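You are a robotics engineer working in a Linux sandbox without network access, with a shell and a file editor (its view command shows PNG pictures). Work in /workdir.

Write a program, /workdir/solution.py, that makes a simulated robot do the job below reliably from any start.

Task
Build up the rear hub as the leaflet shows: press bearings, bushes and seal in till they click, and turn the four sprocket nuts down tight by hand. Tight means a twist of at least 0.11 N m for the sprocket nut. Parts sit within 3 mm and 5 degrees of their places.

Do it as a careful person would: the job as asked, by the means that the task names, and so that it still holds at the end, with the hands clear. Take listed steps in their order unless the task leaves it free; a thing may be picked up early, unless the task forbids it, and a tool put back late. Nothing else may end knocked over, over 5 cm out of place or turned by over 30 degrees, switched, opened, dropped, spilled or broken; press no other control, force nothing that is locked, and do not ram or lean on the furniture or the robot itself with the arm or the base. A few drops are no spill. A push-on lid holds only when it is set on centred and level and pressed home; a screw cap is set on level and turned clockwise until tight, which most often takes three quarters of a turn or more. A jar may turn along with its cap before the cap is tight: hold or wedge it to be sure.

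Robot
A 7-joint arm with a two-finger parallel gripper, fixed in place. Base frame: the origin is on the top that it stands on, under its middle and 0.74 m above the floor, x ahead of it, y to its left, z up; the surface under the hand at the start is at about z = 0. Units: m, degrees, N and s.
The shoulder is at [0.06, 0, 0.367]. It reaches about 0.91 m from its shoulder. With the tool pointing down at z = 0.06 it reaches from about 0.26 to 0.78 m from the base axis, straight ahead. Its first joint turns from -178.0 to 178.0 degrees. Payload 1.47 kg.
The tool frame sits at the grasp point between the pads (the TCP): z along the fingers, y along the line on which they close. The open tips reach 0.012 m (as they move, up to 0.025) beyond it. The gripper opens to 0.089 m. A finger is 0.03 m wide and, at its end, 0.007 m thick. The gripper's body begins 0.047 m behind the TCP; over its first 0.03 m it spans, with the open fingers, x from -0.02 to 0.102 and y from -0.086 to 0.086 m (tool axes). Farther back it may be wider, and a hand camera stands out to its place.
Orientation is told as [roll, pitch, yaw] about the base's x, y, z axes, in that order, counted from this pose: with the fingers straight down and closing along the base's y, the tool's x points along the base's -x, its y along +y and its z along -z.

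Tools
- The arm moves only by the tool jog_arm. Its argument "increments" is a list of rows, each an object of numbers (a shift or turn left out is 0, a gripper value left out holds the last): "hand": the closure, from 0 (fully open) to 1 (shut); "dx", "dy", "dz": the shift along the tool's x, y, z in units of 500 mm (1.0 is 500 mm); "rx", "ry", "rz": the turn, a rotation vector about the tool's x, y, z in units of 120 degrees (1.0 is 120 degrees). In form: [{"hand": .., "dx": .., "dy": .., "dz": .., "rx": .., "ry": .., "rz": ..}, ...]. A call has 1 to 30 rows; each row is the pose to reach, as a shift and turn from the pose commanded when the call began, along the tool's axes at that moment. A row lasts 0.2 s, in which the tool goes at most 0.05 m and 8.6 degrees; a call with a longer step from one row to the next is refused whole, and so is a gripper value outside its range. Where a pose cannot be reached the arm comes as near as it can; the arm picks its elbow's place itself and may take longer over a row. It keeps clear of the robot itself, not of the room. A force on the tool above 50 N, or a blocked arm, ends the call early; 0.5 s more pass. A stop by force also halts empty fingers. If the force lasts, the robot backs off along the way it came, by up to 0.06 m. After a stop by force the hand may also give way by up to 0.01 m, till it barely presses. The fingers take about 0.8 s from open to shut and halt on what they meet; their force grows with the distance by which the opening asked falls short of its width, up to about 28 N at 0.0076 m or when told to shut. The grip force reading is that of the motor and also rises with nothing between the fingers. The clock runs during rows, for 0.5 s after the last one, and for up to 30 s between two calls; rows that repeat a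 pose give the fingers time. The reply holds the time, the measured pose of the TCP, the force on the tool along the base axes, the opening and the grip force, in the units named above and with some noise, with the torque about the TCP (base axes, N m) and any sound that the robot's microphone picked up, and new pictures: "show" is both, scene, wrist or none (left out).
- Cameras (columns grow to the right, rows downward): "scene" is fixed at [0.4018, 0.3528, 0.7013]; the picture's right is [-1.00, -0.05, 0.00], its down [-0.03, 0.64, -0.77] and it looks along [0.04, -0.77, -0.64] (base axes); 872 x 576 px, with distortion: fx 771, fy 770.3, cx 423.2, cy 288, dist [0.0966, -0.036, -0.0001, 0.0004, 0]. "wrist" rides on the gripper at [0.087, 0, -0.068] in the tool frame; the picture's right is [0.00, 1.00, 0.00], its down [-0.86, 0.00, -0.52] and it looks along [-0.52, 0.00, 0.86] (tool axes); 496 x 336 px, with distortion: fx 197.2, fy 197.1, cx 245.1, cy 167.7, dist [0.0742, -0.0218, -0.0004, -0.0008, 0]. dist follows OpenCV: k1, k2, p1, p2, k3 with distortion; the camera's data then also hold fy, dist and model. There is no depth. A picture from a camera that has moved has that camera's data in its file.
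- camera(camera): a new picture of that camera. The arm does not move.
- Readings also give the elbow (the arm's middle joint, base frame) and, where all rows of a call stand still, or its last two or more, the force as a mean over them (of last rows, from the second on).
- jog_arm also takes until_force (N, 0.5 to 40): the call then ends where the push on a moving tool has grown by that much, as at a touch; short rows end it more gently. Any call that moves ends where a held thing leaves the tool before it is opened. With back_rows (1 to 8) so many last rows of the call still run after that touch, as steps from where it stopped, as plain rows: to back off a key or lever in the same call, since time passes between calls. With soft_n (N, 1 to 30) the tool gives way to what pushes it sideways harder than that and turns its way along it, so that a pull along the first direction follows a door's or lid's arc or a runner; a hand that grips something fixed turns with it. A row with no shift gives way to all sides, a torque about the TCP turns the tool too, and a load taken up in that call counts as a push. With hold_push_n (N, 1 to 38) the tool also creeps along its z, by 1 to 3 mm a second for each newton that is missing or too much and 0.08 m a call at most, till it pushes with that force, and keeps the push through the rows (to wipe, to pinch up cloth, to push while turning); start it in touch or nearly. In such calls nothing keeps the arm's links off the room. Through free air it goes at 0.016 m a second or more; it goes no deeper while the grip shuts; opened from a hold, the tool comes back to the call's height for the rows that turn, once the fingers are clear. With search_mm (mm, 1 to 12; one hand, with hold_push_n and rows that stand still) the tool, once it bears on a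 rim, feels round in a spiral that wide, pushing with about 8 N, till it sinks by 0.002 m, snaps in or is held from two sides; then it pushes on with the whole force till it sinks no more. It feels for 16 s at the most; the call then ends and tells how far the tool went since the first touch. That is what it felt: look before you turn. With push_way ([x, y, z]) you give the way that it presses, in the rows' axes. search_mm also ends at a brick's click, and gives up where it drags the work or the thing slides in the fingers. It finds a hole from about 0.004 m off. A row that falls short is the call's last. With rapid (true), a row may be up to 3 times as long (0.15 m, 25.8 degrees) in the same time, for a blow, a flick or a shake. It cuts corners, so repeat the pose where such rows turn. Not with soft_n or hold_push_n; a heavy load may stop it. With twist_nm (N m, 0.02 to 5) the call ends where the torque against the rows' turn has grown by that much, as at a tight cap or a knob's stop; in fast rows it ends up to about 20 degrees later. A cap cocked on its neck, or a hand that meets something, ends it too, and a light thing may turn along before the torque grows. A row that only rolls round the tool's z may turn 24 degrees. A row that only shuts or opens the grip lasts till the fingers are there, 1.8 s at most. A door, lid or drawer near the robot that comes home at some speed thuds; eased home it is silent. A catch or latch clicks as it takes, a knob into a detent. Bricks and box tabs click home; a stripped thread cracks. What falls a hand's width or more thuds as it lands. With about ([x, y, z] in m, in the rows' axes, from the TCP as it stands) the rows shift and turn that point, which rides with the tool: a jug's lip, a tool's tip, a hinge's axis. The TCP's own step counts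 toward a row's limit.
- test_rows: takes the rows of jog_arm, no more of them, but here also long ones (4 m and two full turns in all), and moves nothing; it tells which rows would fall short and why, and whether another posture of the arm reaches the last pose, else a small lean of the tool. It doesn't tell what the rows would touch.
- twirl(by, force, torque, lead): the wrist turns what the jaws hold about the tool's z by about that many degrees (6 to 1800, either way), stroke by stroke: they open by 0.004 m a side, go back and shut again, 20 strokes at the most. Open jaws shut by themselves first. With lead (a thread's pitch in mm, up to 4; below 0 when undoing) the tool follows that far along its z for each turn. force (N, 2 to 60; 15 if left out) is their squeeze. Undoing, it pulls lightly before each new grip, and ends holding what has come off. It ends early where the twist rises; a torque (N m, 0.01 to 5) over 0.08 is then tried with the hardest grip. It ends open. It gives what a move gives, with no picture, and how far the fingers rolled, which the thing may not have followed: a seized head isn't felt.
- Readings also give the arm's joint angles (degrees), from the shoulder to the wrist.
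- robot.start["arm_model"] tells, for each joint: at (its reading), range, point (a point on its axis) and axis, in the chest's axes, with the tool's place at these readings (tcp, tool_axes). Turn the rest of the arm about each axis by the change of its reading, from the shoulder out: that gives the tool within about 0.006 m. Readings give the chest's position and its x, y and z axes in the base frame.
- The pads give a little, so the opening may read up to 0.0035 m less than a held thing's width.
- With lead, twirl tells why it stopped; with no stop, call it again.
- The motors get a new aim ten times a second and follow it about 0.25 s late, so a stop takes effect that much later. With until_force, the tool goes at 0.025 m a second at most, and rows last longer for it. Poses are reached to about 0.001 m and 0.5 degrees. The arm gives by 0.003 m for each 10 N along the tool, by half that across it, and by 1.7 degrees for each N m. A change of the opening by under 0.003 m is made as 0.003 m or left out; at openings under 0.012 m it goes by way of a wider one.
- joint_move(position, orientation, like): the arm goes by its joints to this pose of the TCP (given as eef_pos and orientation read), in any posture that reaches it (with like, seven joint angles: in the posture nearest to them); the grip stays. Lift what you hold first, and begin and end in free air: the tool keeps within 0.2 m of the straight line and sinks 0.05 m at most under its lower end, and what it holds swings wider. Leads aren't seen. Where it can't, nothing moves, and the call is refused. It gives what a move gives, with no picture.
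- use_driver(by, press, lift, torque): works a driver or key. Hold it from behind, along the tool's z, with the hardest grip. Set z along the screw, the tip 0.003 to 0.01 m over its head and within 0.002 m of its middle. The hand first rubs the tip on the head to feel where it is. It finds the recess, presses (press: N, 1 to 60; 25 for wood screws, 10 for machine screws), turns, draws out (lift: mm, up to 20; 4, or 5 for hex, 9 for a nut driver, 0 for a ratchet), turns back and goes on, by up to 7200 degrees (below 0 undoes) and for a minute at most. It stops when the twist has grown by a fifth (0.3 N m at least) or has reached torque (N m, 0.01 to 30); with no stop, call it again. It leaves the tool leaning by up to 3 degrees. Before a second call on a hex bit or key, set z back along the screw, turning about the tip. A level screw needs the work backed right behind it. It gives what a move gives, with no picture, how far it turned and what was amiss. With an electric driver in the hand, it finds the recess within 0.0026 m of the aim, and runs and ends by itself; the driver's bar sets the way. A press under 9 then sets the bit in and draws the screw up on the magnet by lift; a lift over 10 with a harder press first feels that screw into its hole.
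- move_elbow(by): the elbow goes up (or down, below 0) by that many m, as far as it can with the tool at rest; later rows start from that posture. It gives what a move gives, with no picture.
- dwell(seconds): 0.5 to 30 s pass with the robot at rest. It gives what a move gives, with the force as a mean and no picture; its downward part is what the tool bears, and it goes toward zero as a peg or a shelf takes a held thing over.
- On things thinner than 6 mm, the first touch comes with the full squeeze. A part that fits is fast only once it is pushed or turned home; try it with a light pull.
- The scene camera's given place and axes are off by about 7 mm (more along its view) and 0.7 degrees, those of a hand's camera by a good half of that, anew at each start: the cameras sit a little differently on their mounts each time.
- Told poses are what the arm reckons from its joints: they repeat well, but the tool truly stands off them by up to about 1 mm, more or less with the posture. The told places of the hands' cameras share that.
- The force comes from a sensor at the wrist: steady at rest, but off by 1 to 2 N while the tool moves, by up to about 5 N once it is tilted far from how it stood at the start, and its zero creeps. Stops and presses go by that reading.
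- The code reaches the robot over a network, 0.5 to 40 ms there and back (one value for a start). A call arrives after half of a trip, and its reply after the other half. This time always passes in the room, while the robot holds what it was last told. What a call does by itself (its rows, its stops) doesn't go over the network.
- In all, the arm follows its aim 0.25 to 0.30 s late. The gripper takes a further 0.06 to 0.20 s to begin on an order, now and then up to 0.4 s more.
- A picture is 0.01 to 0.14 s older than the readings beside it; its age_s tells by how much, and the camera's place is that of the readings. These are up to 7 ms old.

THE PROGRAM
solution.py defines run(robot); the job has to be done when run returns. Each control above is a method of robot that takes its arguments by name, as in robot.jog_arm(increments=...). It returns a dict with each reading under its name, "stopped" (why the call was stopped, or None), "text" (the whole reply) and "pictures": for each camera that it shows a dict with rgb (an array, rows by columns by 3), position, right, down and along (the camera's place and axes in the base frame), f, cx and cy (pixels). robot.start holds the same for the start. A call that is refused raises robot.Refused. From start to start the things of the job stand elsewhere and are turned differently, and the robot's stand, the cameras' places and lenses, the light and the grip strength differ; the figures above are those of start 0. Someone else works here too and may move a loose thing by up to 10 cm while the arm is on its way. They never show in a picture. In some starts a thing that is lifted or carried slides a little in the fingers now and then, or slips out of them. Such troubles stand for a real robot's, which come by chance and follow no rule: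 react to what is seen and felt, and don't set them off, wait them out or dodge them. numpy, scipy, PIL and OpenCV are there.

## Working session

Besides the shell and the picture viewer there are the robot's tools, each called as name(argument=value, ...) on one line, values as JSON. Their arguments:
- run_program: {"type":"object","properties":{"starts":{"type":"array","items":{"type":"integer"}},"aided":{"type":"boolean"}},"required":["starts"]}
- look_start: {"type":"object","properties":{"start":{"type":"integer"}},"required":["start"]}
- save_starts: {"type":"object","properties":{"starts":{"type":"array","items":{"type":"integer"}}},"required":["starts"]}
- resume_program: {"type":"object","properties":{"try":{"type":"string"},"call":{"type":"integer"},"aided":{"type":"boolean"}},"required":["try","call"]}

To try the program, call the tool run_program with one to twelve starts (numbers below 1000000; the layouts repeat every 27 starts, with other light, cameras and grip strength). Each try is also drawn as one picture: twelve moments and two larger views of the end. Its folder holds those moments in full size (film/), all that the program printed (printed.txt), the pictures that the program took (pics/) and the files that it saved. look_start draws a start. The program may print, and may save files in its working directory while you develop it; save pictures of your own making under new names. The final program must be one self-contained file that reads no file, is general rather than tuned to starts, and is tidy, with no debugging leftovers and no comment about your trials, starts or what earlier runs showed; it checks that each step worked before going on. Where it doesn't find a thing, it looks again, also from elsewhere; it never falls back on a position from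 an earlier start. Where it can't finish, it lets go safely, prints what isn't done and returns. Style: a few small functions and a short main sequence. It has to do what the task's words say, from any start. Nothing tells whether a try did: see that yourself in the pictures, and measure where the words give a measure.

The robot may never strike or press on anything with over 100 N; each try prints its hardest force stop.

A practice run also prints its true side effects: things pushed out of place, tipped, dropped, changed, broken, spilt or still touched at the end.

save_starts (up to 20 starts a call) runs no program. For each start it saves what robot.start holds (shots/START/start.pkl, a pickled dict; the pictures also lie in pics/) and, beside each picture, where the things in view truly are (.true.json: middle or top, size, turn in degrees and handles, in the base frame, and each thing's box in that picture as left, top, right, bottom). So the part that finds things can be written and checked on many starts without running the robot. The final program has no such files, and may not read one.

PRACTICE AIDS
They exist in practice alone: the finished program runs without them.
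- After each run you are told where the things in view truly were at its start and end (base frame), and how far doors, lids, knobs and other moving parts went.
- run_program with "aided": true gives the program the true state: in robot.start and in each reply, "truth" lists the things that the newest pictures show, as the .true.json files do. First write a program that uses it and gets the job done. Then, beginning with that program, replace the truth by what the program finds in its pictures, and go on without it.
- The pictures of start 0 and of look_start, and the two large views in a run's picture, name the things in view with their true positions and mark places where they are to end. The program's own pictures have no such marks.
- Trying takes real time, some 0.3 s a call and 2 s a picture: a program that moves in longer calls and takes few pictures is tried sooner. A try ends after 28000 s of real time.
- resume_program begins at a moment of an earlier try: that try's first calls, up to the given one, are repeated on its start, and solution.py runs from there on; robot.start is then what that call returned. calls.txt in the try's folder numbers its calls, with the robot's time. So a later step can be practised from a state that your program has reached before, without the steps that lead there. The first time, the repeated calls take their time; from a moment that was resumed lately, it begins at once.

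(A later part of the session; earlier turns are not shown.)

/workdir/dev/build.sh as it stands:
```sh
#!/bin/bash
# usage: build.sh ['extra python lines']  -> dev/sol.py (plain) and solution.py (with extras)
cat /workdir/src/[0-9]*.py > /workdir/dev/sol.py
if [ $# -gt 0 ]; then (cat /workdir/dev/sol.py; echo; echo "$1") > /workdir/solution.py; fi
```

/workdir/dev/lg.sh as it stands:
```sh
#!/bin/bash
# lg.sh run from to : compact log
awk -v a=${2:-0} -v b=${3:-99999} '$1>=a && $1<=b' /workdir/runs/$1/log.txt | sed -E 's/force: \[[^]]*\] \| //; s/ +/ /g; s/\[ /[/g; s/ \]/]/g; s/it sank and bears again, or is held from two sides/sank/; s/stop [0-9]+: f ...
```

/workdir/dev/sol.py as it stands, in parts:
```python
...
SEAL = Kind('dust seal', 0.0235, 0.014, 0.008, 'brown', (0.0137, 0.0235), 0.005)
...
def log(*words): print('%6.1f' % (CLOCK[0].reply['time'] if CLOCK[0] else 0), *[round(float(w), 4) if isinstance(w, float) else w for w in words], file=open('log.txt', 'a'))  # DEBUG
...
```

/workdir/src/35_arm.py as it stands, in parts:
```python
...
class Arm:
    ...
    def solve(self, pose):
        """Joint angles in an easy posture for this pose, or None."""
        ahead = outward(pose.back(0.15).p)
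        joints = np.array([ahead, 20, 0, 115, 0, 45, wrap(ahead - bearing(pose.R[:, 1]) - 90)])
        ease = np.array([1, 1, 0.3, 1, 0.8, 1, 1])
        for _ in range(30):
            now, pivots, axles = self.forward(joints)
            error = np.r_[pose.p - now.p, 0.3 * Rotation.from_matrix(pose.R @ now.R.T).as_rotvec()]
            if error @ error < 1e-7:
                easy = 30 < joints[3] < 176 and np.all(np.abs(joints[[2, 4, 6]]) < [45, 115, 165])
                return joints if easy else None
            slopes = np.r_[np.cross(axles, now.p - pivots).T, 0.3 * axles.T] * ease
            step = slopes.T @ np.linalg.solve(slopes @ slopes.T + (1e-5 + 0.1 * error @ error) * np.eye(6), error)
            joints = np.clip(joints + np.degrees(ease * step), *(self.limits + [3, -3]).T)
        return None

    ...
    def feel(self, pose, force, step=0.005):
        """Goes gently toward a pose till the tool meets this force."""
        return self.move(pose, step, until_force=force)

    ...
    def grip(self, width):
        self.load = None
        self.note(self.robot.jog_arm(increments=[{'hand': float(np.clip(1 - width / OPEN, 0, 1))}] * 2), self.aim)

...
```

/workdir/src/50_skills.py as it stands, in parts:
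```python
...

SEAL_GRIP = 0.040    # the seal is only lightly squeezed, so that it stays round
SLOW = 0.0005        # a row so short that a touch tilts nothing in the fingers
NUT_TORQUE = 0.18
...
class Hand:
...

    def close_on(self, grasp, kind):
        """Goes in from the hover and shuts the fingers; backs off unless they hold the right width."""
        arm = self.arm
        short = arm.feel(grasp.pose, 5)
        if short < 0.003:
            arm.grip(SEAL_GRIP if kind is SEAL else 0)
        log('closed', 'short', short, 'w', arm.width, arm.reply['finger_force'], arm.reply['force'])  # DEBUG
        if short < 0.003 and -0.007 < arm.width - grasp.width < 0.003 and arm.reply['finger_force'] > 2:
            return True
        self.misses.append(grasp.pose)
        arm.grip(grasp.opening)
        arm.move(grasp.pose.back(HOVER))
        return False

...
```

```bash
cd /workdir; for r in runs/034_* runs/030_* runs/028_*; do awk '/==/{k=$4" "$5} /closed/{ if (k ~ /dust/) printf "%s/%s ", $6, $7}' $r/log.txt; done; echo; for s in 47 50 35; do echo "#### $s"; grep -B3 "AGAIN the fingers missed" runs/034_start$s/log.txt | sed -E 's/force: \[[^]]*\] \| //; s/ +/ /g' | cut -c1-200; done; grep -h "lost load" -A0 runs/034_*/log.txt | cut -c1-120; grep -h "refused\|posture\|stopped " runs/034_*/log.txt | cut -c1-150
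```

```text
0.0403/0.1 0.0395/6.4 0.0437/2.3 0.0437/1.8 0.041/5.4 0.0421/4.0 0.0418/5.2 0.0423/4.3 0.042/4.5 0.0415/4.9 0.042/5.3 0.0416/4.9 0.0496/0.0 0.0415/4.4 0.0415/4.1 0.0416/5.0 0.0416/5.1 0.0416/5.9 0.042/5.1 0.0404/0.0 0.0416/5.3 0.0424/4.3 0.0416/5.2 0.042/5.0 0.0416/4.6 0.042/3.6 0.0416/5.3 0.0409/5.6 0.0396/6.6 0.0416/5.1 0.0432/7.7 0.042/5.2 0.042/4.8 0.0425/3.9 0.0421/4.4 0.042/5.3 0.0423/4.2 0.042/4.9 0.042/4.7 0.0414/4.9 0.0365/16.2 0.041/5.1 0.0408/8.5 0.0415/4.9 0.0415/3.8 0.042/4.1 0.0604/0.4 0.0416/4.9 0.0408/2.9 0.0414/3.8 0.0411/4.6 0.0416/5.5 0.0416/5.7 0.042/4.5 0.0416/4.8 0.0416/5.6 0.0425/4.6 0.0425/4.7 0.0421/4.7 0.0417/4.9 0.042/4.6 0.0416/4.5 0.0421/4.5 0.0421/5.1 0.0421/4.5 0.0417/4.8 0.0415/4.6 0.0355/13.6 0.0413/5.5 0.0417/5.4 0.0423/4.1 0.0423/4.9 0.042/5.4 0.0421/4.1 0.042/5.3 0.0424/4.3 
#### 47
 145.9 grasp [0. 0. 0.0249] facing 0.0 tilt 0.0 0.0376 None
 153.2 refit 1 drive bush [ 0.568 -0.0889 0.028 ] tilt 0 to 0 score 1.27 [ 0. -0.2 0. ] [true e bush off [ 0. -0.9 -0. ] tilt 0 yaw 32.0]
 158.2 closed short 0.0003 w 0.0 22.6 [-0.2, 0.2, 0.5]
 160.8 AGAIN the fingers missed the drive bush
#### 50
 74.5 grasp [0. 0. 0.0214] facing -15.0 tilt 0.0 0.053 None
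 80.0 refit 1 orange bearing [ 0.6102 -0.0386 0.024 ] tilt 0 to 0 score 0.33 [-0. 0.3 0. ] [true earing off [1.2 0.4 0. ] tilt 0 yaw 0.0]
 83.5 closed short 0.007 w 0.0528 0.1 [-0.2, 0.0, -0.1]
 85.7 AGAIN the fingers missed the orange bearing
#### 35
 604.4 grasp [-0.006 0. 0.0205] facing 15.0 tilt 0.0 0.0314 0
 611.3 refit 1 sprocket nut [ 0.2103 -0.1784 0.0235] tilt 0 to 0 score 0.90 [0.2 0.2 0. ] [true et nut off [-0.7 0.6 -0.5] tilt 0 yaw -46.0]
 616.2 closed short 0.0006 w 0.0 20.8 [0.2, 0.1, 0.0]
 618.6 AGAIN the fingers missed the sprocket nut
 470.7 lost load 0.0395 0.1 [ 0.3865 -0.0032  0.0935] 0.01, 0.07, 0.0]
--
 221.9 lost load 0.0 22.7 [ 0.4777 -0.4479  0.1389] 2.7
--
 250.8 lost load 0.0 22.3 [ 0.4728 -0.3142  0.1641] e: 22.3
--
 449.4 lost load 0.0279 2.1 [ 0.2729 -0.1292  0.104 ] 6, 13.5, -74.9]
--
 501.6 lost load 0.0329 2.2 [ 0.274  -0.1305  0.104 ] , 13.3, -76.2]
--
 348.1 lost load 0.0 18.2 [ 0.1384 -0.332   0.119 ] .2, 21.3, -31.5]
--
 490.5 lost load 0.0425 0.2 [ 0.1597 -0.1854  0.0939] 03, -0.07, -0.02]
--
 520.6 lost load 0.04 0.1 [ 0.1591 -0.1844  0.0827] .5, 26.9, -0.4]
 169.6 refused it found no way there; nothing moved [0.4601 0.0443 0.12  ] [ 35.296   33.6086  -3.8491 121.7545 -51.7375  71.911  156.0938]
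 170.5 refused it found no way there; nothing moved [0.4601 0.0443 0.16  ] [ 35.4161  27.4419  -3.5816 123.4168 -50.8755  75.108  152.7574]
 171.4 refused it found no way there; nothing moved [0.4601 0.0443 0.2   ] [ 35.6316  21.6753  -3.361  124.2668 -50.0475  78.6139 149.189 ]
 718.0 refused it found no way there; nothing moved [0.458  0.0601 0.12  ] [ 37.5344  33.6595  -3.8413 121.6551 -51.6194  71.9869 156.0858]
 719.6 refused it found no way there; nothing moved [0.458  0.0601 0.16  ] [ 37.6562  27.4995  -3.5761 123.3144 -50.7639  75.1867 152.759 ]
  16.0 refused it found no way there; nothing moved [ 0.1251 -0.1448  0.2146] [-65.8669 -54.1596  -0.0091 175.1941  -0.0193  68.9627  -0.0814]
  16.0 refused it found no way there; nothing moved [ 0.1251 -0.1448  0.2146] [-65.8669 -54.1596  -0.0091 175.1941  -0.0193  68.9627  -0.0814]
  16.0 refused it found no way there; nothing moved [ 0.1251 -0.1448  0.2146] [-65.8669 -54.1596  -0.0091 175.1941  -0.0193  68.9627  -0.0814]
  17.1 refused it found no way there; nothing moved [ 0.1251 -0.1448  0.2146] [-65.8669 -54.1596  -0.0091 175.1941  -0.0193  68.9627  -0.0814]
  18.0 refused it found no way there; nothing moved [ 0.1251 -0.1448  0.25  ] [-65.8648 -57.5072  -0.0092 170.483   -0.0183  77.0214  -0.0824]
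  19.0 refused it found no way there; nothing moved [ 0.1251 -0.1448  0.32  ] [-65.8605 -59.0379  -0.0096 159.5693  -0.0178  89.4659  -0.0829]
  19.0 refused it found no way there; nothing moved [ 0.1251 -0.1448  0.2146] [-65.8669 -54.1596  -0.0091 175.1941  -0.0193  68.9627  -0.0814]
  19.0 refused it found no way there; nothing moved [ 0.1251 -0.1448  0.2146] [-65.8669 -54.1596  -0.0091 175.1941  -0.0193  68.9627  -0.0814]
  19.0 refused it found no way there; nothing moved [ 0.1251 -0.1448  0.2146] [-65.8669 -54.1596  -0.0091 175.1941  -0.0193  68.9627  -0.0814]
  19.0 refused it found no way there; nothing moved [ 0.1251 -0.1448  0.2146] [-65.8669 -54.1596  -0.0091 175.1941  -0.0193  68.9627  -0.0814]
  19.0 refused it found no way there; nothing moved [ 0.1251 -0.1448  0.25  ] [-65.8648 -57.5072  -0.0092 170.483   -0.0183  77.0214  -0.0824]
  19.0 refused it found no way there; nothing moved [ 0.1251 -0.1448  0.32  ] [-65.8605 -59.0379  -0.0096 159.5693  -0.0178  89.4659  -0.0829]
  22.1 refused it found no way there; nothing moved [ 0.1251 -0.1448  0.2146] [-65.8669 -54.1596  -0.0091 175.1941  -0.0193  68.9627  -0.0814]
  22.9 refused it found no way there; nothing moved [ 0.1251 -0.1448  0.2146] [-65.8669 -54.1596  -0.0091 175.1941  -0.0193  68.9627  -0.0814]
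  23.7 refused it found no way there; nothing moved [ 0.1251 -0.1448  0.2146] [-65.8669 -54.1596  -0.0091 175.1941  -0.0193  68.9627  -0.0814]
  24.5 refused it found no way there; nothing moved [ 0.1251 -0.1448  0.2146] [-65.8669 -54.1596  -0.0091 175.1941  -0.0193  68.9627  -0.0814]
  26.1 refused it found no way there; nothing moved [ 0.1251 -0.1448  0.25  ] [-65.8648 -57.5072  -0.0092 170.483   -0.0183  77.0214  -0.0824]
  28.2 refused it found no way there; nothing moved [ 0.1251 -0.1448  0.32  ] [-65.8605 -59.0379  -0.0096 159.5693  -0.0178  89.4659  -0.0829]
  29.0 refused it found no way there; nothing moved [ 0.1251 -0.1448  0.2146] [-65.8669 -54.1596  -0.0091 175.1941  -0.0193  68.9627  -0.0814]
  29.8 refused it found no way there; nothing moved [ 0.1251 -0.1448  0.2146] [-65.8669 -54.1596  -0.0091 175.1941  -0.0193  68.9627  -0.0814]
  30.6 refused it found no way there; nothing moved [ 0.1251 -0.1448  0.2146] [-65.8669 -54.1596  -0.0091 175.1941  -0.0193  68.9627  -0.0814]
  31.4 refused it found no way there; nothing moved [ 0.1251 -0.1448  0.2146] [-65.8669 -54.1596  -0.0091 175.1941  -0.0193  68.9627  -0.0814]
  33.0 refused it found no way there; nothing moved [ 0.1251 -0.1448  0.25  ] [-65.8648 -57.5072  -0.0092 170.483   -0.0183  77.0214  -0.0824]
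  35.1 refused it found no way there; nothing moved [ 0.1251 -0.1448  0.32  ] [-65.8605 -59.0379  -0.0096 159.5693  -0.0178  89.4659  -0.0829]
 221.9 posture [-31.149   10.9899  -0.0018 135.4346  -0.0002  33.5728  -0.0297] [-46.9  40.4  -0.3  91.4   0.4  48.2  -0.6] the held thing left the to
 250.8 posture [-31.149   10.9887  -0.0018 135.4344  -0.0002  33.5742  -0.0297] [-36.2  22.2  -1.1 116.9   0.5  40.7   0. ] the held thing left the to
 572.1 posture [-61.9207   0.2668  -0.0019 139.7757   0.0007  39.9543  73.7557] [-49.7   0.4 -12.3 139.7   0.1  40.   73.7] None
 753.0 refused it found no way there; nothing moved [ 0.4393 -0.4171  0.16  ] [-47.793   35.6126   0.015  139.8212  -0.0797 -50.4365  -0.0066]
 753.9 refused it found no way there; nothing moved [ 0.4393 -0.4171  0.2   ] [-47.7968  27.3974   0.0159 142.4995  -0.0903 -44.8996   0.0074]
  15.3 refused it found no way there; nothing moved [ 0.1526 -0.1581  0.2146] [-59.6398 -45.2147   0.0007 171.4383   0.005   63.7862   0.0124]
  15.3 refused it found no way there; nothing moved [ 0.1526 -0.1581  0.2146] [-59.6398 -45.2147   0.0007 171.4383   0.005   63.7862   0.0124]
  15.3 refused it found no way there; nothing moved [ 0.1526 -0.1581  0.2146] [-59.6398 -45.2147   0.0007 171.4383   0.005   63.7862   0.0124]
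  16.4 refused it found no way there; nothing moved [ 0.1526 -0.1581  0.2146] [-59.6398 -45.2147   0.0007 171.4383   0.005   63.7862   0.0124]
  17.3 refused it found no way there; nothing moved [ 0.1526 -0.1581  0.25  ] [-59.6399 -49.2835   0.0007 167.1756   0.0045  72.1177   0.0122]
  18.3 refused it found no way there; nothing moved [ 0.1526 -0.1581  0.32  ] [-59.64   -52.3271   0.0009 156.9389   0.0035  85.3979   0.0117]
  18.3 refused it found no way there; nothing moved [ 0.1526 -0.1581  0.2146] [-59.6398 -45.2147   0.0007 171.4383   0.005   63.7862   0.0124]
  18.3 refused it found no way there; nothing moved [ 0.1526 -0.1581  0.2146] [-59.6398 -45.2147   0.0007 171.4383   0.005   63.7862   0.0124]
  18.3 refused it found no way there; nothing moved [ 0.1526 -0.1581  0.2146] [-59.6398 -45.2147   0.0007 171.4383   0.005   63.7862   0.0124]
  18.3 refused it found no way there; nothing moved [ 0.1526 -0.1581  0.2146] [-59.6398 -45.2147   0.0007 171.4383   0.005   63.7862   0.0124]
  18.3 refused it found no way there; nothing moved [ 0.1526 -0.1581  0.25  ] [-59.6399 -49.2835   0.0007 167.1756   0.0045  72.1177   0.0122]
  18.3 refused it found no way there; nothing moved [ 0.1526 -0.1581  0.32  ] [-59.64   -52.3271   0.0009 156.9389   0.0035  85.3979   0.0117]
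  21.4 refused it found no way there; nothing moved [ 0.1526 -0.1581  0.2146] [-59.6398 -45.2147   0.0007 171.4383   0.005   63.7862   0.0124]
  22.1 refused it found no way there; nothing moved [ 0.1526 -0.1581  0.2146] [-59.6398 -45.2147   0.0007 171.4383   0.005   63.7862   0.0124]
  22.9 refused it found no way there; nothing moved [ 0.1526 -0.1581  0.2146] [-59.6398 -45.2147   0.0007 171.4383   0.005   63.7862   0.0124]
  23.7 refused it found no way there; nothing moved [ 0.1526 -0.1581  0.2146] [-59.6398 -45.2147   0.0007 171.4383   0.005   63.7862   0.0124]
  24.4 refused it found no way there; nothing moved [ 0.1526 -0.1581  0.25  ] [-59.6399 -49.2835   0.0007 167.1756   0.0045  72.1177   0.0122]
  26.5 refused it found no way there; nothing moved [ 0.1526 -0.1581  0.32  ] [-59.64   -52.3271   0.0009 156.9389   0.0035  85.3979   0.0117]
  27.2 refused it found no way there; nothing moved [ 0.1526 -0.1581  0.2146] [-59.6398 -45.2147   0.0007 171.4383   0.005   63.7862   0.0124]
  28.0 refused it found no way there; nothing moved [ 0.1526 -0.1581  0.2146] [-59.6398 -45.2147   0.0007 171.4383   0.005   63.7862   0.0124]
  28.8 refused it found no way there; nothing moved [ 0.1526 -0.1581  0.2146] [-59.6398 -45.2147   0.0007 171.4383   0.005   63.7862   0.0124]
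  29.5 refused it found no way there; nothing moved [ 0.1526 -0.1581  0.2146] [-59.6398 -45.2147   0.0007 171.4383   0.005   63.7862   0.0124]
  30.3 refused it found no way there; nothing moved [ 0.1526 -0.1581  0.25  ] [-59.6399 -49.2835   0.0007 167.1756   0.0045  72.1177   0.0122]
  32.3 refused it found no way there; nothing moved [ 0.1526 -0.1581  0.32  ] [-59.64   -52.3271   0.0009 156.9389   0.0035  85.3979   0.0117]
 558.2 posture [-53.9164   1.5888  -0.0003 146.9268   0.0012  31.4945   0.0114] [-41.6   1.6 -12.3 147.1   0.7  31.3  -0.7] None
 622.3 refused it found no way there; nothing moved [ 0.1465 -0.1443  0.32  ] [-59.0567 -44.5787   0.0006 153.027    0.0043  91.5585   0.0102]
 220.8 posture [-31.204    0.315   -0.0001 149.6156   0.003   30.0688   0.0072] [-39.8   0.3   8.4 149.8  -0.1  29.7   0. ] None
 259.3 refused it found no way there; nothing moved [ 0.2783 -0.3331  0.12  ] [ -85.9085   33.1341    3.8154  122.6074   51.6633   71.7838 -156.4949]
 260.4 refused it found no way there; nothing moved [ 0.2783 -0.3331  0.16  ] [ -86.0352   26.9187    3.5478  124.2703   50.7732   75.0202 -153.126 ]
 261.3 refused it found no way there; nothing moved [ 0.2783 -0.3331  0.2   ] [ -86.2584   21.1042    3.3269  125.1175   49.9213   78.57   -149.5274]
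 289.8 posture [-31.2101   0.3358  -0.0001 149.5838   0.003   30.0799   0.0072] [-39.5   0.5   8.2 149.4  -0.6  30.1   0.5] None
 449.4 stopped stopped in row 5: the held thing left the tool; the commanded pose is now the measured one
stopped in row 5: the held thing left the tool; the commanded pose is now the measured one
 501.6 stopped stopped in row 5: the held thing left the tool; the commanded pose is now the measured one
stopped in row 5: the held thing left the tool; the commanded pose is now the measured one
 591.0 posture [-28.6104  -1.3403  -0.0001 141.7244  -0.0073  39.6141  -0.0074] [-12.8  -1.2 -15.6 141.5  -0.7  39.8   0.7] None
 645.5 posture [  4.866    4.2455   0.0003 135.93    -0.0066  39.823    0.0019] [ -5.5   4.3  10.1 136.1  -1.   39.7   0.6] None
 701.5 refused it found no way there; nothing moved [ 0.4385 -0.1364  0.12  ] [ -48.8399   33.4983    3.8599  121.9927   51.9195   71.7637 -156.1657]
 702.4 refused it found no way there; nothing moved [ 0.4385 -0.1364  0.16  ] [ -48.9574   27.3151    3.589   123.6624   51.0441   74.9591 -152.8115]
 703.4 refused it found no way there; nothing moved [ 0.4385 -0.1364  0.2   ] [ -49.1717   21.5312    3.3657  124.5195   50.2017   78.4636 -149.2248]
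 787.5 posture [  4.8769   4.254    0.0003 135.9574  -0.0066  39.7871   0.0019] [ -5.4   4.4  10.  135.8  -1.   39.8   0.7] None
  24.3 refused it found no way there; nothing moved [ 0.1173 -0.1886  0.1933] [-73.1007 -36.9503  -0.0023 171.1708  -0.0105  55.7882  -0.0123]
  24.3 refused it found no way there; nothing moved [ 0.1173 -0.1886  0.1933] [-73.1007 -36.9503  -0.0023 171.1708  -0.0105  55.7882  -0.0123]
  24.3 refused it found no way there; nothing moved [ 0.1173 -0.1886  0.1933] [-73.1007 -36.9503  -0.0023 171.1708  -0.0105  55.7882  -0.0123]
  24.3 refused it found no way there; nothing moved [ 0.1173 -0.1886  0.1933] [-73.1007 -36.9503  -0.0023 171.1708  -0.0105  55.7882  -0.0123]
  25.5 refused it found no way there; nothing moved [ 0.1173 -0.1886  0.25  ] [-73.0988 -44.8882  -0.0021 165.126   -0.0089  69.7709  -0.0131]
  26.5 refused it found no way there; nothing moved [ 0.1173 -0.1886  0.32  ] [-73.0964 -48.5751  -0.0019 155.2652  -0.0077  83.3186  -0.0133]
  26.5 refused it found no way there; nothing moved [ 0.1173 -0.1886  0.1933] [-73.1007 -36.9503  -0.0023 171.1708  -0.0105  55.7882  -0.0123]
  26.5 refused it found no way there; nothing moved [ 0.1173 -0.1886  0.1933] [-73.1007 -36.9503  -0.0023 171.1708  -0.0105  55.7882  -0.0123]
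  26.5 refused it found no way there; nothing moved [ 0.1173 -0.1886  0.1933] [-73.1007 -36.9503  -0.0023 171.1708  -0.0105  55.7882  -0.0123]
  26.5 refused it found no way there; nothing moved [ 0.1173 -0.1886  0.1933] [-73.1007 -36.9503  -0.0023 171.1708  -0.0105  55.7882  -0.0123]
  26.5 refused it found no way there; nothing moved [ 0.1173 -0.1886  0.25  ] [-73.0988 -44.8882  -0.0021 165.126   -0.0089  69.7709  -0.0131]
  26.5 refused it found no way there; nothing moved [ 0.1173 -0.1886  0.32  ] [-73.0964 -48.5751  -0.0019 155.2652  -0.0077  83.3186  -0.0133]
  28.2 refused it found no way there; nothing moved [ 0.1173 -0.1886  0.1933] [-73.1007 -36.9503  -0.0023 171.1708  -0.0105  55.7882  -0.0123]
  28.9 refused it found no way there; nothing moved [ 0.1173 -0.1886  0.1933] [-73.1007 -36.9503  -0.0023 171.1708  -0.0105  55.7882  -0.0123]
  29.7 refused it found no way there; nothing moved [ 0.1173 -0.1886  0.1933] [-73.1007 -36.9503  -0.0023 171.1708  -0.0105  55.7882  -0.0123]
  30.5 refused it found no way there; nothing moved [ 0.1173 -0.1886  0.1933] [-73.1007 -36.9503  -0.0023 171.1708  -0.0105  55.7882  -0.0123]
  31.2 refused it found no way there; nothing moved [ 0.1173 -0.1886  0.25  ] [-73.0988 -44.8882  -0.0021 165.126   -0.0089  69.7709  -0.0131]
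  33.3 refused it found no way there; nothing moved [ 0.1173 -0.1886  0.32  ] [-73.0964 -48.5751  -0.0019 155.2652  -0.0077  83.3186  -0.0133]
  34.1 refused it found no way there; nothing moved [ 0.1173 -0.1886  0.1933] [-73.1007 -36.9503  -0.0023 171.1708  -0.0105  55.7882  -0.0123]
  34.8 refused it found no way there; nothing moved [ 0.1173 -0.1886  0.1933] [-73.1007 -36.9503  -0.0023 171.1708  -0.0105  55.7882  -0.0123]
  35.6 refused it found no way there; nothing moved [ 0.1173 -0.1886  0.1933] [-73.1007 -36.9503  -0.0023 171.1708  -0.0105  55.7882  -0.0123]
  36.3 refused it found no way there; nothing moved [ 0.1173 -0.1886  0.1933] [-73.1007 -36.9503  -0.0023 171.1708  -0.0105  55.7882  -0.0123]
  37.1 refused it found no way there; nothing moved [ 0.1173 -0.1886  0.25  ] [-73.0988 -44.8882  -0.0021 165.126   -0.0089  69.7709  -0.0131]
  39.2 refused it found no way there; nothing moved [ 0.1173 -0.1886  0.32  ] [-73.0964 -48.5751  -0.0019 155.2652  -0.0077  83.3186  -0.0133]
 434.7 refused it found no way there; nothing moved [ 0.1063 -0.147   0.2146] [-72.521  -55.8353  -0.0028 175.8607  -0.0113  69.9831  -0.0175]
 434.7 refused it found no way there; nothing moved [ 0.1063 -0.147   0.2146] [-72.521  -55.8353  -0.0028 175.8607  -0.0113  69.9831  -0.0175]
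 434.7 refused it found no way there; nothing moved [ 0.1063 -0.147   0.2146] [-72.521  -55.8353  -0.0028 175.8607  -0.0113  69.9831  -0.0175]
 434.7 refused it found no way there; nothing moved [ 0.1063 -0.147   0.2146] [-72.521  -55.8353  -0.0028 175.8607  -0.0113  69.9831  -0.0175]
 435.9 refused it found no way there; nothing moved [ 0.1063 -0.147   0.25  ] [-72.5192 -59.0167  -0.0026 171.0697  -0.0103  77.9555  -0.0174]
 436.9 refused it found no way there; nothing moved [ 0.1063 -0.147   0.32  ] [-72.5157 -60.243   -0.0023 160.0397  -0.0091  90.212   -0.0168]
 436.9 refused it found no way there; nothing moved [ 0.1063 -0.147   0.2146] [-72.521  -55.8353  -0.0028 175.8607  -0.0113  69.9831  -0.0175]
 436.9 refused it found no way there; nothing moved [ 0.1063 -0.147   0.2146] [-72.521  -55.8353  -0.0028 175.8607  -0.0113  69.9831  -0.0175]
 436.9 refused it found no way there; nothing moved [ 0.1063 -0.147   0.2146] [-72.521  -55.8353  -0.0028 175.8607  -0.0113  69.9831  -0.0175]
 436.9 refused it found no way there; nothing moved [ 0.1063 -0.147   0.2146] [-72.521  -55.8353  -0.0028 175.8607  -0.0113  69.9831  -0.0175]
 436.9 refused it found no way there; nothing moved [ 0.1063 -0.147   0.25  ] [-72.5192 -59.0167  -0.0026 171.0697  -0.0103  77.9555  -0.0174]
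 436.9 refused it found no way there; nothing moved [ 0.1063 -0.147   0.32  ] [-72.5157 -60.243   -0.0023 160.0397  -0.0091  90.212   -0.0168]
 438.4 refused it found no way there; nothing moved [ 0.1063 -0.147   0.2146] [-72.521  -55.8353  -0.0028 175.8607  -0.0113  69.9831  -0.0175]
 439.2 refused it found no way there; nothing moved [ 0.1063 -0.147   0.2146] [-72.521  -55.8353  -0.0028 175.8607  -0.0113  69.9831  -0.0175]
 439.9 refused it found no way there; nothing moved [ 0.1063 -0.147   0.2146] [-72.521  -55.8353  -0.0028 175.8607  -0.0113  69.9831  -0.0175]
 440.7 refused it found no way there; nothing moved [ 0.1063 -0.147   0.2146] [-72.521  -55.8353  -0.0028 175.8607  -0.0113  69.9831  -0.0175]
 441.5 refused it found no way there; nothing moved [ 0.1063 -0.147   0.25  ] [-72.5192 -59.0167  -0.0026 171.0697  -0.0103  77.9555  -0.0174]
 443.6 refused it found no way there; nothing moved [ 0.1063 -0.147   0.32  ] [-72.5157 -60.243   -0.0023 160.0397  -0.0091  90.212   -0.0168]
 444.3 refused it found no way there; nothing moved [ 0.1063 -0.147   0.2146] [-72.521  -55.8353  -0.0028 175.8607  -0.0113  69.9831  -0.0175]
 445.1 refused it found no way there; nothing moved [ 0.1063 -0.147   0.2146] [-72.521  -55.8353  -0.0028 175.8607  -0.0113  69.9831  -0.0175]
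 445.9 refused it found no way there; nothing moved [ 0.1063 -0.147   0.2146] [-72.521  -55.8353  -0.0028 175.8607  -0.0113  69.9831  -0.0175]
 446.7 refused it found no way there; nothing moved [ 0.1063 -0.147   0.2146] [-72.521  -55.8353  -0.0028 175.8607  -0.0113  69.9831  -0.0175]
 447.4 refused it found no way there; nothing moved [ 0.1063 -0.147   0.25  ] [-72.5192 -59.0167  -0.0026 171.0697  -0.0103  77.9555  -0.0174]
 449.5 refused it found no way there; nothing moved [ 0.1063 -0.147   0.32  ] [-72.5157 -60.243   -0.0023 160.0397  -0.0091  90.212   -0.0168]
 629.4 refused it found no way there; nothing moved [ 0.2344 -0.3415  0.12  ] [ -90.8703   28.2893    3.6589  127.8834   50.8532   66.7776 -156.0311]
 630.5 refused it found no way there; nothing moved [ 0.2344 -0.3415  0.16  ] [ -91.0494   21.9082    3.3706  129.2842   49.4579   70.3864 -152.3077]
 275.9 refused it found no way there; nothing moved [ 0.57   -0.0668  0.16  ] [ -7.3894  37.8301  -0.0031 148.1405   0.0998 -65.9672   0.0066]
 321.9 refused it found no way there; nothing moved [ 0.5901 -0.0698  0.16  ] [ -7.4744  25.1734   0.0003 112.9201  -0.0106  41.91     0.0274]
 476.7 posture [ 11.6195  -0.31     0.001  142.9922  -0.0097  37.3211   0.0353] [  2.7  -0.2   8.8 142.8  -0.3  37.4   0.5] None
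 517.3 posture [ 11.6192   0.1489   0.001  143.0737  -0.0098  36.7806   0.0354] [  2.6   0.1   8.9 143.1   0.1  36.7   0.1] None
 579.5 posture [ 11.6682  -0.482    0.001  142.9115  -0.0096  37.5737   0.0353] [ -1.8  -0.6  13.1 143.1   0.3  37.4  -0.4] None
 604.9 posture [ 11.617   -1.274    0.001  142.5795  -0.0094  38.6976   0.0351] [ -2.2  -1.4  13.9 142.6   0.6  38.8  -0.3] None
 618.7 posture [ 17.4459  -0.8971   0.001  141.1893  -0.0093  39.7108   5.8515] [  0.9  -1.1  16.6 141.2   0.5  39.7   5.5] None
  15.6 refused it found no way there; nothing moved [ 0.0985 -0.1899  0.2146] [-78.5404 -41.6817  -0.0004 169.7069   0.0023  61.9657  -0.0022]
  15.6 refused it found no way there; nothing moved [ 0.0985 -0.1899  0.2146] [-78.5404 -41.6817  -0.0004 169.7069   0.0023  61.9657  -0.0022]
  15.6 refused it found no way there; nothing moved [ 0.0985 -0.1899  0.2146] [-78.5404 -41.6817  -0.0004 169.7069   0.0023  61.9657  -0.0022]
  16.7 refused it found no way there; nothing moved [ 0.0985 -0.1899  0.2146] [-78.5404 -41.6817  -0.0004 169.7069   0.0023  61.9657  -0.0022]
  17.7 refused it found no way there; nothing moved [ 0.0985 -0.1899  0.25  ] [-78.54   -45.9368  -0.0004 165.6214   0.0022  70.3062  -0.002 ]
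  18.7 refused it found no way there; nothing moved [ 0.0985 -0.1899  0.32  ] [-78.5391 -49.4847  -0.0004 155.6708   0.0021  83.8048  -0.0014]
  18.7 refused it found no way there; nothing moved [ 0.0985 -0.1899  0.2146] [-78.5404 -41.6817  -0.0004 169.7069   0.0023  61.9657  -0.0022]
  18.7 refused it found no way there; nothing moved [ 0.0985 -0.1899  0.2146] [-78.5404 -41.6817  -0.0004 169.7069   0.0023  61.9657  -0.0022]
  18.7 refused it found no way there; nothing moved [ 0.0985 -0.1899  0.2146] [-78.5404 -41.6817  -0.0004 169.7069   0.0023  61.9657  -0.0022]
  18.7 refused it found no way there; nothing moved [ 0.0985 -0.1899  0.2146] [-78.5404 -41.6817  -0.0004 169.7069   0.0023  61.9657  -0.0022]
  18.7 refused it found no way there; nothing moved [ 0.0985 -0.1899  0.25  ] [-78.54   -45.9368  -0.0004 165.6214   0.0022  70.3062  -0.002 ]
  18.7 refused it found no way there; nothing moved [ 0.0985 -0.1899  0.32  ] [-78.5391 -49.4847  -0.0004 155.6708   0.0021  83.8048  -0.0014]
  21.9 posture [-78.5361  -2.4691  -0.0001 135.1559   0.0049  47.3041  -0.0013] [-69.   -2.6  -9.6 135.2  -0.3  47.3   0.3] None
  21.9 refused it found no way there; nothing moved [ 0.0985 -0.1899  0.2146] [-78.5404 -41.6817  -0.0004 169.7069   0.0023  61.9657  -0.0022]
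  22.9 posture [-78.5361  -2.4691  -0.0001 135.1559   0.0049  47.3041  -0.0013] [-69.   -2.6  -9.6 135.2  -0.4  47.3   0.4] None
  22.9 refused it found no way there; nothing moved [ 0.0985 -0.1899  0.2146] [-78.5404 -41.6817  -0.0004 169.7069   0.0023  61.9657  -0.0022]
  23.9 posture [-78.5361  -2.4691  -0.0001 135.1559   0.0049  47.3041  -0.0013] [-69.   -2.6  -9.6 135.2  -0.4  47.3   0.4] None
  23.9 refused it found no way there; nothing moved [ 0.0985 -0.1899  0.2146] [-78.5404 -41.6817  -0.0004 169.7069   0.0023  61.9657  -0.0022]
  24.9 posture [-78.5361  -2.4691  -0.0001 135.1559   0.0049  47.3041  -0.0013] [-69.   -2.6  -9.6 135.2  -0.4  47.3   0.4] None
  24.9 refused it found no way there; nothing moved [ 0.0985 -0.1899  0.2146] [-78.5404 -41.6817  -0.0004 169.7069   0.0023  61.9657  -0.0022]
  26.0 posture [-78.5361  -2.4691  -0.0001 135.1559   0.0049  47.3041  -0.0013] [-69.   -2.6  -9.6 135.2  -0.4  47.3   0.4] None
  26.0 refused it found no way there; nothing moved [ 0.0985 -0.1899  0.25  ] [-78.54   -45.9368  -0.0004 165.6214   0.0022  70.3062  -0.002 ]
  28.1 refused it found no way there; nothing moved [ 0.0985 -0.1899  0.32  ] [-78.5391 -49.4847  -0.0004 155.6708   0.0021  83.8048  -0.0014]
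  28.9 refused it found no way there; nothing moved [ 0.0985 -0.1899  0.2146] [-78.5404 -41.6817  -0.0004 169.7069   0.0023  61.9657  -0.0022]
  29.8 refused it found no way there; nothing moved [ 0.0985 -0.1899  0.2146] [-78.5404 -41.6817  -0.0004 169.7069   0.0023  61.9657  -0.0022]
  30.6 refused it found no way there; nothing moved [ 0.0985 -0.1899  0.2146] [-78.5404 -41.6817  -0.0004 169.7069   0.0023  61.9657  -0.0022]
  31.5 refused it found no way there; nothing moved [ 0.0985 -0.1899  0.2146] [-78.5404 -41.6817  -0.0004 169.7069   0.0023  61.9657  -0.0022]
  32.3 refused it found no way there; nothing moved [ 0.0985 -0.1899  0.25  ] [-78.54   -45.9368  -0.0004 165.6214   0.0022  70.3062  -0.002 ]
  34.4 refused it found no way there; nothing moved [ 0.0985 -0.1899  0.32  ] [-78.5391 -49.4847  -0.0004 155.6708   0.0021  83.8048  -0.0014]
  79.7 posture [-32.2082  -1.1056  -0.0007 141.4276   0.0052  39.6682  -0.0111] [-43.   -0.9  10.6 141.1   0.3  40.1  -0.4] None
  81.5 posture [-32.2082   2.6169  -0.0006 142.4789   0.0058  34.895   -0.0115] [-42.7   2.5  10.4 142.6  -0.9  34.7   0.7] None
 534.7 posture [-57.7498  -2.8357  -0.0006 152.2444   0.0054  30.5836  -0.0079] [-44.3  -3.  -13.5 152.4  -1.2  30.5   1.1] None
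 557.2 posture [-25.5812   2.2501  -0.0007 137.4113   0.0055  40.329    6.8216] [-35.5   2.2  10.  137.4  -0.6  40.3   7.4] None
 569.2 posture [-32.2352  -0.4592  -0.0007 141.6376   0.0053  38.8119  -0.0111] [-43.1  -0.7  10.7 141.8   0.2  38.6  -0.2] None
 582.9 refused it found no way there; nothing moved [ 0.1715 -0.2325  0.32  ] [-64.3908 -44.0345  -0.0009 154.5378   0.0028  69.4876  -0.0063]
 664.4 posture [-32.2147  -0.4939  -0.0007 141.7202   0.0053  38.7641  -0.0112] [-43.9  -0.5  11.8 141.7   0.   38.7   0.1] None
 259.2 refused it found no way there; nothing moved [ 0.4377 -0.0347  0.12  ] [ -35.3227   31.2311    3.6659  126.1169   51.3373   71.249  -158.1861]
 260.2 refused it found no way there; nothing moved [ 0.4377 -0.0347  0.16  ] [ -35.4761   24.7959    3.3975  127.7951   50.3245   74.651  -154.677 ]
  61.8 posture [ 13.9512  -2.2537  -0.0006 142.8      0.0021  39.4531  -0.004 ] [  1.8  -2.3  12.1 142.7   0.7  39.5  -0.7] None
  62.7 posture [ 13.9512   1.3693  -0.0006 143.8947   0.0022  34.7353  -0.0041] [  1.8   1.5  12.  143.8  -0.6  34.7   0.3] None
 504.5 posture [ 19.5646  -2.489   -0.0118 143.0941  -0.1719  39.3051   5.9898] [  9.7  -2.6   9.9 143.2   0.6  39.2   5.4] None
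 517.9 posture [ 13.9888  -0.6394  -0.0006 143.1148   0.0021  37.5236  -0.004 ] [ -2.   -0.6  15.8 143.    0.4  37.8  -0.5] None
 543.9 posture [ 13.8824  -1.4584  -0.0006 142.8116   0.0021  38.6457  -0.0039] [ -0.9  -1.4  15.2 142.6   0.2  38.9   0.1] None
 557.9 posture [ 20.7814  -0.9923   0.0195 131.6327   0.2645  49.3352   6.7329] [  2.9  -1.3  17.8 132.    0.9  49.    6.3] None
 286.1 refused it found no way there; nothing moved [ 0.338  -0.2992  0.0705] [-18.3279  42.1494  -4.3459 117.5637 -52.7314  68.5989 159.2041]
 348.1 stopped stopped in row 5: the held thing left the tool; the commanded pose is now the measured one
stopped in row 5: the held thing left the tool; the commanded pose is now the measured one
 520.6 stopped stopped in row 4: the held thing left the tool; the commanded pose is now the measured one
stopped in row 4: the held thing left the tool; the commanded pose is now the measured one
```

```bash
cd /workdir; grep joint_move runs/034_start30/calls.txt | head -2 | cut -c1-300; W=150 dev/lg.sh 034_start30 455 472 | grep -v "nut\|collar"; echo; W=150 dev/lg.sh 034_start56 470 522 | grep -v "nut \[\|collar \[\|refused\|posture"; echo; W=150 dev/lg.sh 034_start37 430 505 | grep -v "nut \[\|collar \[\|refused\|posture"
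```

```text
2 5.9 s joint_move
4 10.2 s joint_move
 463.3 refit 1 dust seal [0.3871 -0.003 0.022] tilt 0 to 0 score 0.68 [1.1 -0.9 0.] [true t seal off [0.1 1. 0.] tilt 0 yaw 180.0]
 468.6 closed short 0.0005 w 0.0437 2.3 [0.4, -0.1, -0.2]
 470.7 lost load 0.0395 0.1 [0.3865 -0.0032 0.0935] 0.01, 0.07, 0.0]
 470.7 AGAIN the part slipped in the fingers
 472.0 shut 0.0 22.4

 472.5 touch off 1.3 F
 475.1 HEARD snap
 475.1 press 34 0.1122 heard: snap | F
 476.1 == 8 dust seal call 277
 476.1 grasp [0.006 -0. 0.022] facing 0.0 tilt -15.0 0.06 -10
 483.6 refit 1 dust seal [0.1591 -0.1846 0.022] tilt 0 to 0 score 0.60 [1.5 -1.9 0.] [true t seal off [2.1 -2.6 0.] tilt 0 yaw -158.0]
 488.2 closed short 0.0009 w 0.0416 5.3 [-0.2, -0.5, 1.4]
 490.5 lost load 0.0425 0.2 [0.1597 -0.1854 0.0939] 03, -0.07, -0.02]
 490.5 AGAIN the part slipped in the fingers
 492.1 shut 0.0 21.5
 502.9 dust seal [0.1579 -0.1834 0.022] tilt 0 to 0 score 0.78
 502.9 grasp [0.006 0. 0.022] facing -0.0 tilt -15.0 0.06 -10
 513.8 refit 1 dust seal [0.1587 -0.1846 0.022] tilt 0 to 0 score 0.60 [0.8 -1.2 0.] [true t seal off [1.7 -2.6 0.] tilt 0 yaw -162.0]
 519.2 closed short 0.0007 w 0.0409 5.6 [0.2, 0.1, 1.2]
 520.6 stopped stopped in row 4: the held thing left the tool; the commanded pose is now the measured one
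 520.6 lost load 0.04 0.1 [0.1591 -0.1844 0.0827] .5, 26.9, -0.4]
 520.6 AGAIN the part slipped in the fingers

 433.4 touch off 1.4917 F
 435.7 HEARD snap
 435.7 press 34 0.1205 heard: snap | F
 436.5 == 9 sprocket call 260
 438.8 confirm rear hub 0.7024 [0.3209 0.0807 0.3201] yaw -26.7767 [true ar hub off [-1.1 -1.1 -56.] tilt 0 yaw 63.0]
 443.1 confirm gold 0.8893 [-0.4341 -0.3444 -0.0209] yaw 314.7426 [true rocket off [-1.9 0.4 -35.] tilt 0 yaw -45.0]
 447.8 closed short 0.0001 w 0.0499 27.8 [-0.9, 0.7, -0.4]
 449.4 stopped stopped in row 5: the held thing left the tool; the commanded pose is now the measured one
 449.4 lost load 0.0279 2.1 [0.2729 -0.1292 0.104] 6, 13.5, -74.9]
 449.4 AGAIN the part slipped in the fingers
 450.4 shut 0.0 22.5
 465.0 fallen sprocket [0.2395 -0.0932 0.0291] tilt 3 to -54 score 0.57 [true rocket off [-0.5 0.8 -5.9] tilt 0 yaw -45.0]
 479.8 fallen sprocket [0.2374 -0.0932 0.0291] tilt 5 to -60 score 0.50 [true rocket off [-2.6 0.8 -5.9] tilt 0 yaw -45.0]
 479.8 edges sprocket [0.2392 -0.0945 0.0351] tilt 0 to -135 score 0.81 yaw 44.5 [true rocket off [-0.8 -0.5 0.1] tilt 0 yaw -45.0]
 488.0 locate gold 0.8146 [-0.436 0.266 0.0974] yaw 44.5974 [true rocket off [-1.2 -0.2 -35.] tilt 0 yaw -45.0]
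 490.9 confirm rear hub 0.701 [-0.2303 -0.3683 0.0532] yaw -26.7236 [true ar hub off [-1.3 -1.4 -56.] tilt 0 yaw 63.0]
 495.2 confirm gold 0.8793 [-0.5715 -0.3692 -0.1534] yaw 44.444 [true rocket off [-1.8 -0.6 -35.] tilt 0 yaw -45.0]
 499.9 closed short 0.0005 w 0.0499 27.9 [0.3, 0.7, 2.3]
 501.6 stopped stopped in row 5: the held thing left the tool; the commanded pose is now the measured one
 501.6 lost load 0.0329 2.2 [0.274 -0.1305 0.104] , 13.3, -76.2]
 501.6 AGAIN the part slipped in the fingers
 502.6 shut 0.0 22.6
```

```bash
cd /workdir; python - <<'EOF'
def sub(f, a, b):
    s = open('src/' + f).read()
    assert s.count(a) == 1, (f, a, s.count(a))
    open('src/' + f, 'w').write(s.replace(a, b))

sub('50_skills.py', '''SEAL_GRIP = 0.040    # the seal is only lightly squeezed, so that it stays round
''', '')
sub('50_skills.py', '''    def close_on(self, grasp, kind):
        """Goes in from the hover and shuts the fingers; backs off unless they hold the right width."""
        arm = self.arm
        short = arm.feel(grasp.pose, 5)
        if short < 0.003:
            arm.grip(SEAL_GRIP if kind is SEAL else 0)
        log('closed', 'short', short, 'w', arm.width, arm.reply['finger_force'], arm.reply['force'])  # DEBUG
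        if short < 0.003 and -0.007 < arm.width - grasp.width < 0.003 and arm.reply['finger_force'] > 2:
            return True
''', '''    def shut(self, kind, width):
        """Whether the fingers shut on this width. The seal is only lightly squeezed, so that it stays round."""
        openings, give = ((0.040, 0.040, 0.037), 0.012) if kind is SEAL else ((0, 0), 0.007)
        for opening in openings:
            self.arm.grip(opening)
            log('closed', 'w', self.arm.width, self.arm.reply['finger_force'], self.arm.reply['force'])  # DEBUG
            if self.arm.reply['finger_force'] > 3.5:
                return -give < self.arm.width - width < 0.003
        return False

    def close_on(self, grasp, kind):
        """Goes in from the hover and shuts the fingers; backs off unless they hold the part."""
        arm = self.arm
        if arm.feel(grasp.pose, 5) < 0.003 and self.shut(kind, grasp.width):
            return True
        log('missed', 'short', np.linalg.norm(grasp.pose.p - arm.pose.p))  # DEBUG
''')
sub('35_arm.py', "easy = 30 < joints[3] < 176 and np.all(", "easy = joints[1] > -36 and 30 < joints[3] < 176 and np.all(")
EOF
cd dev; ./build.sh; OMP_NUM_THREADS=1 timeout 570 python t_dry.py > /tmp/dry2.txt; grep -c . /tmp/dry2.txt; grep "FAIL\|WRONG" /tmp/dry2.txt; sed -n '3p;5p;12p;14p;26p' /tmp/dry2.txt
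```

```text
27
2 (20s) bush:-35>0 bush:-25>60 carrier:0>0 seal:-15>-10 sprocket:0>0 nut:10>10 nut:20>15
4 (17s) tube:-30>60 bush:20>20 carrier:0>0 sprocket:0>0 nut:-15>-10 collar:-30>55
11 (24s) bush:30>30 carrier:0>0 seal:20>45 sprocket:0>0 nut:60>-30 nut:-10>60 nut:-10>60 collar:-30>55
13 (15s) bush:10>10 carrier:0>0 seal:10>30 sprocket:0>0 nut:-10>60
25 (22s) bush:0>0 bush:30>30 carrier:0>0 seal:10>5 sprocket:0>0 nut:-15>-10 collar:0>0
```

```bash
cd /workdir; cat > dev/final.sh <<'EOF'
#!/bin/bash
# builds the tidy file: dev/final.py (and solution.py when given an argument)
cd /workdir
cat $(ls src/[0-9]*.py | grep -v 05_debug) | grep -v '# DEBUG$' > dev/final.py
python dev/lint.py dev/final.py
if [ $# -gt 0 ]; then cp dev/final.py solution.py; fi
EOF
chmod +x dev/final.sh
cat > dev/lint.py <<'EOF'
import ast, sys, re, builtins
src = open(sys.argv[1]).read(); tree = ast.parse(src)
words = re.findall(r'\w+', src)
from collections import Counter
count = Counter(words)
for node in ast.walk(tree):
    if isinstance(node, (ast.FunctionDef, ast.ClassDef)) and count[node.name] < 2 and node.name != 'run' and not node.name.startswith('__'): print('unused', node.name)
    if isinstance(node, ast.Name) and isinstance(node.ctx, ast.Store) and count[node.id] < 2: print('unused name', node.id, node.lineno)
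    if isinstance(node, ast.alias) and count[node.asname or node.name] < 2: print('unused import', node.name)
    if isinstance(node, ast.Attribute) and isinstance(node.ctx, ast.Store) and count[node.attr] < 2: print('unused attr', node.attr)
    if isinstance(node, ast.FunctionDef):
        st = {n.id for n in ast.walk(node) if isinstance(n, ast.Name) and isinstance(n.ctx, ast.Store)} | {a.arg for a in node.args.args}
        ld = {n.id for n in ast.walk(node) if isinstance(n, ast.Name) and isinstance(n.ctx, ast.Load)}
        for n in st - ld - {'_', 'self'}: print('unused local', n, 'in', node.name)
stored = {n.id for n in ast.walk(tree) if isinstance(n, ast.Name) and isinstance(n.ctx, ast.Store)} | {n.name for n in ast.walk(tree) if isinstance(n, (ast.FunctionDef, ast.ClassDef, ast.ExceptHandler))} | {n.arg for n in ast.walk(tree) if isinstance(n, ast.arg)} | {n.asname or n.name for n in ast.walk(tree) if isinstance(n, ast.alias)} | set(dir(builtins))
for n in ast.walk(tree):
    if isinstance(n, ast.Name) and n.id not in stored: print('undefined', n.id, n.lineno)
for i, l in enumerate(src.split('\n'), 1):
    if len(l) > 120: print('long', i, len(l))
print(src.count('\n'), 'lines')
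EOF
dev/final.sh; cd dev; ./build.sh 'QUICK=False'
```

```text
long 483 121
long 538 121
long 858 121
long 1024 121
long 1043 122
long 1742 122
1862 lines
```

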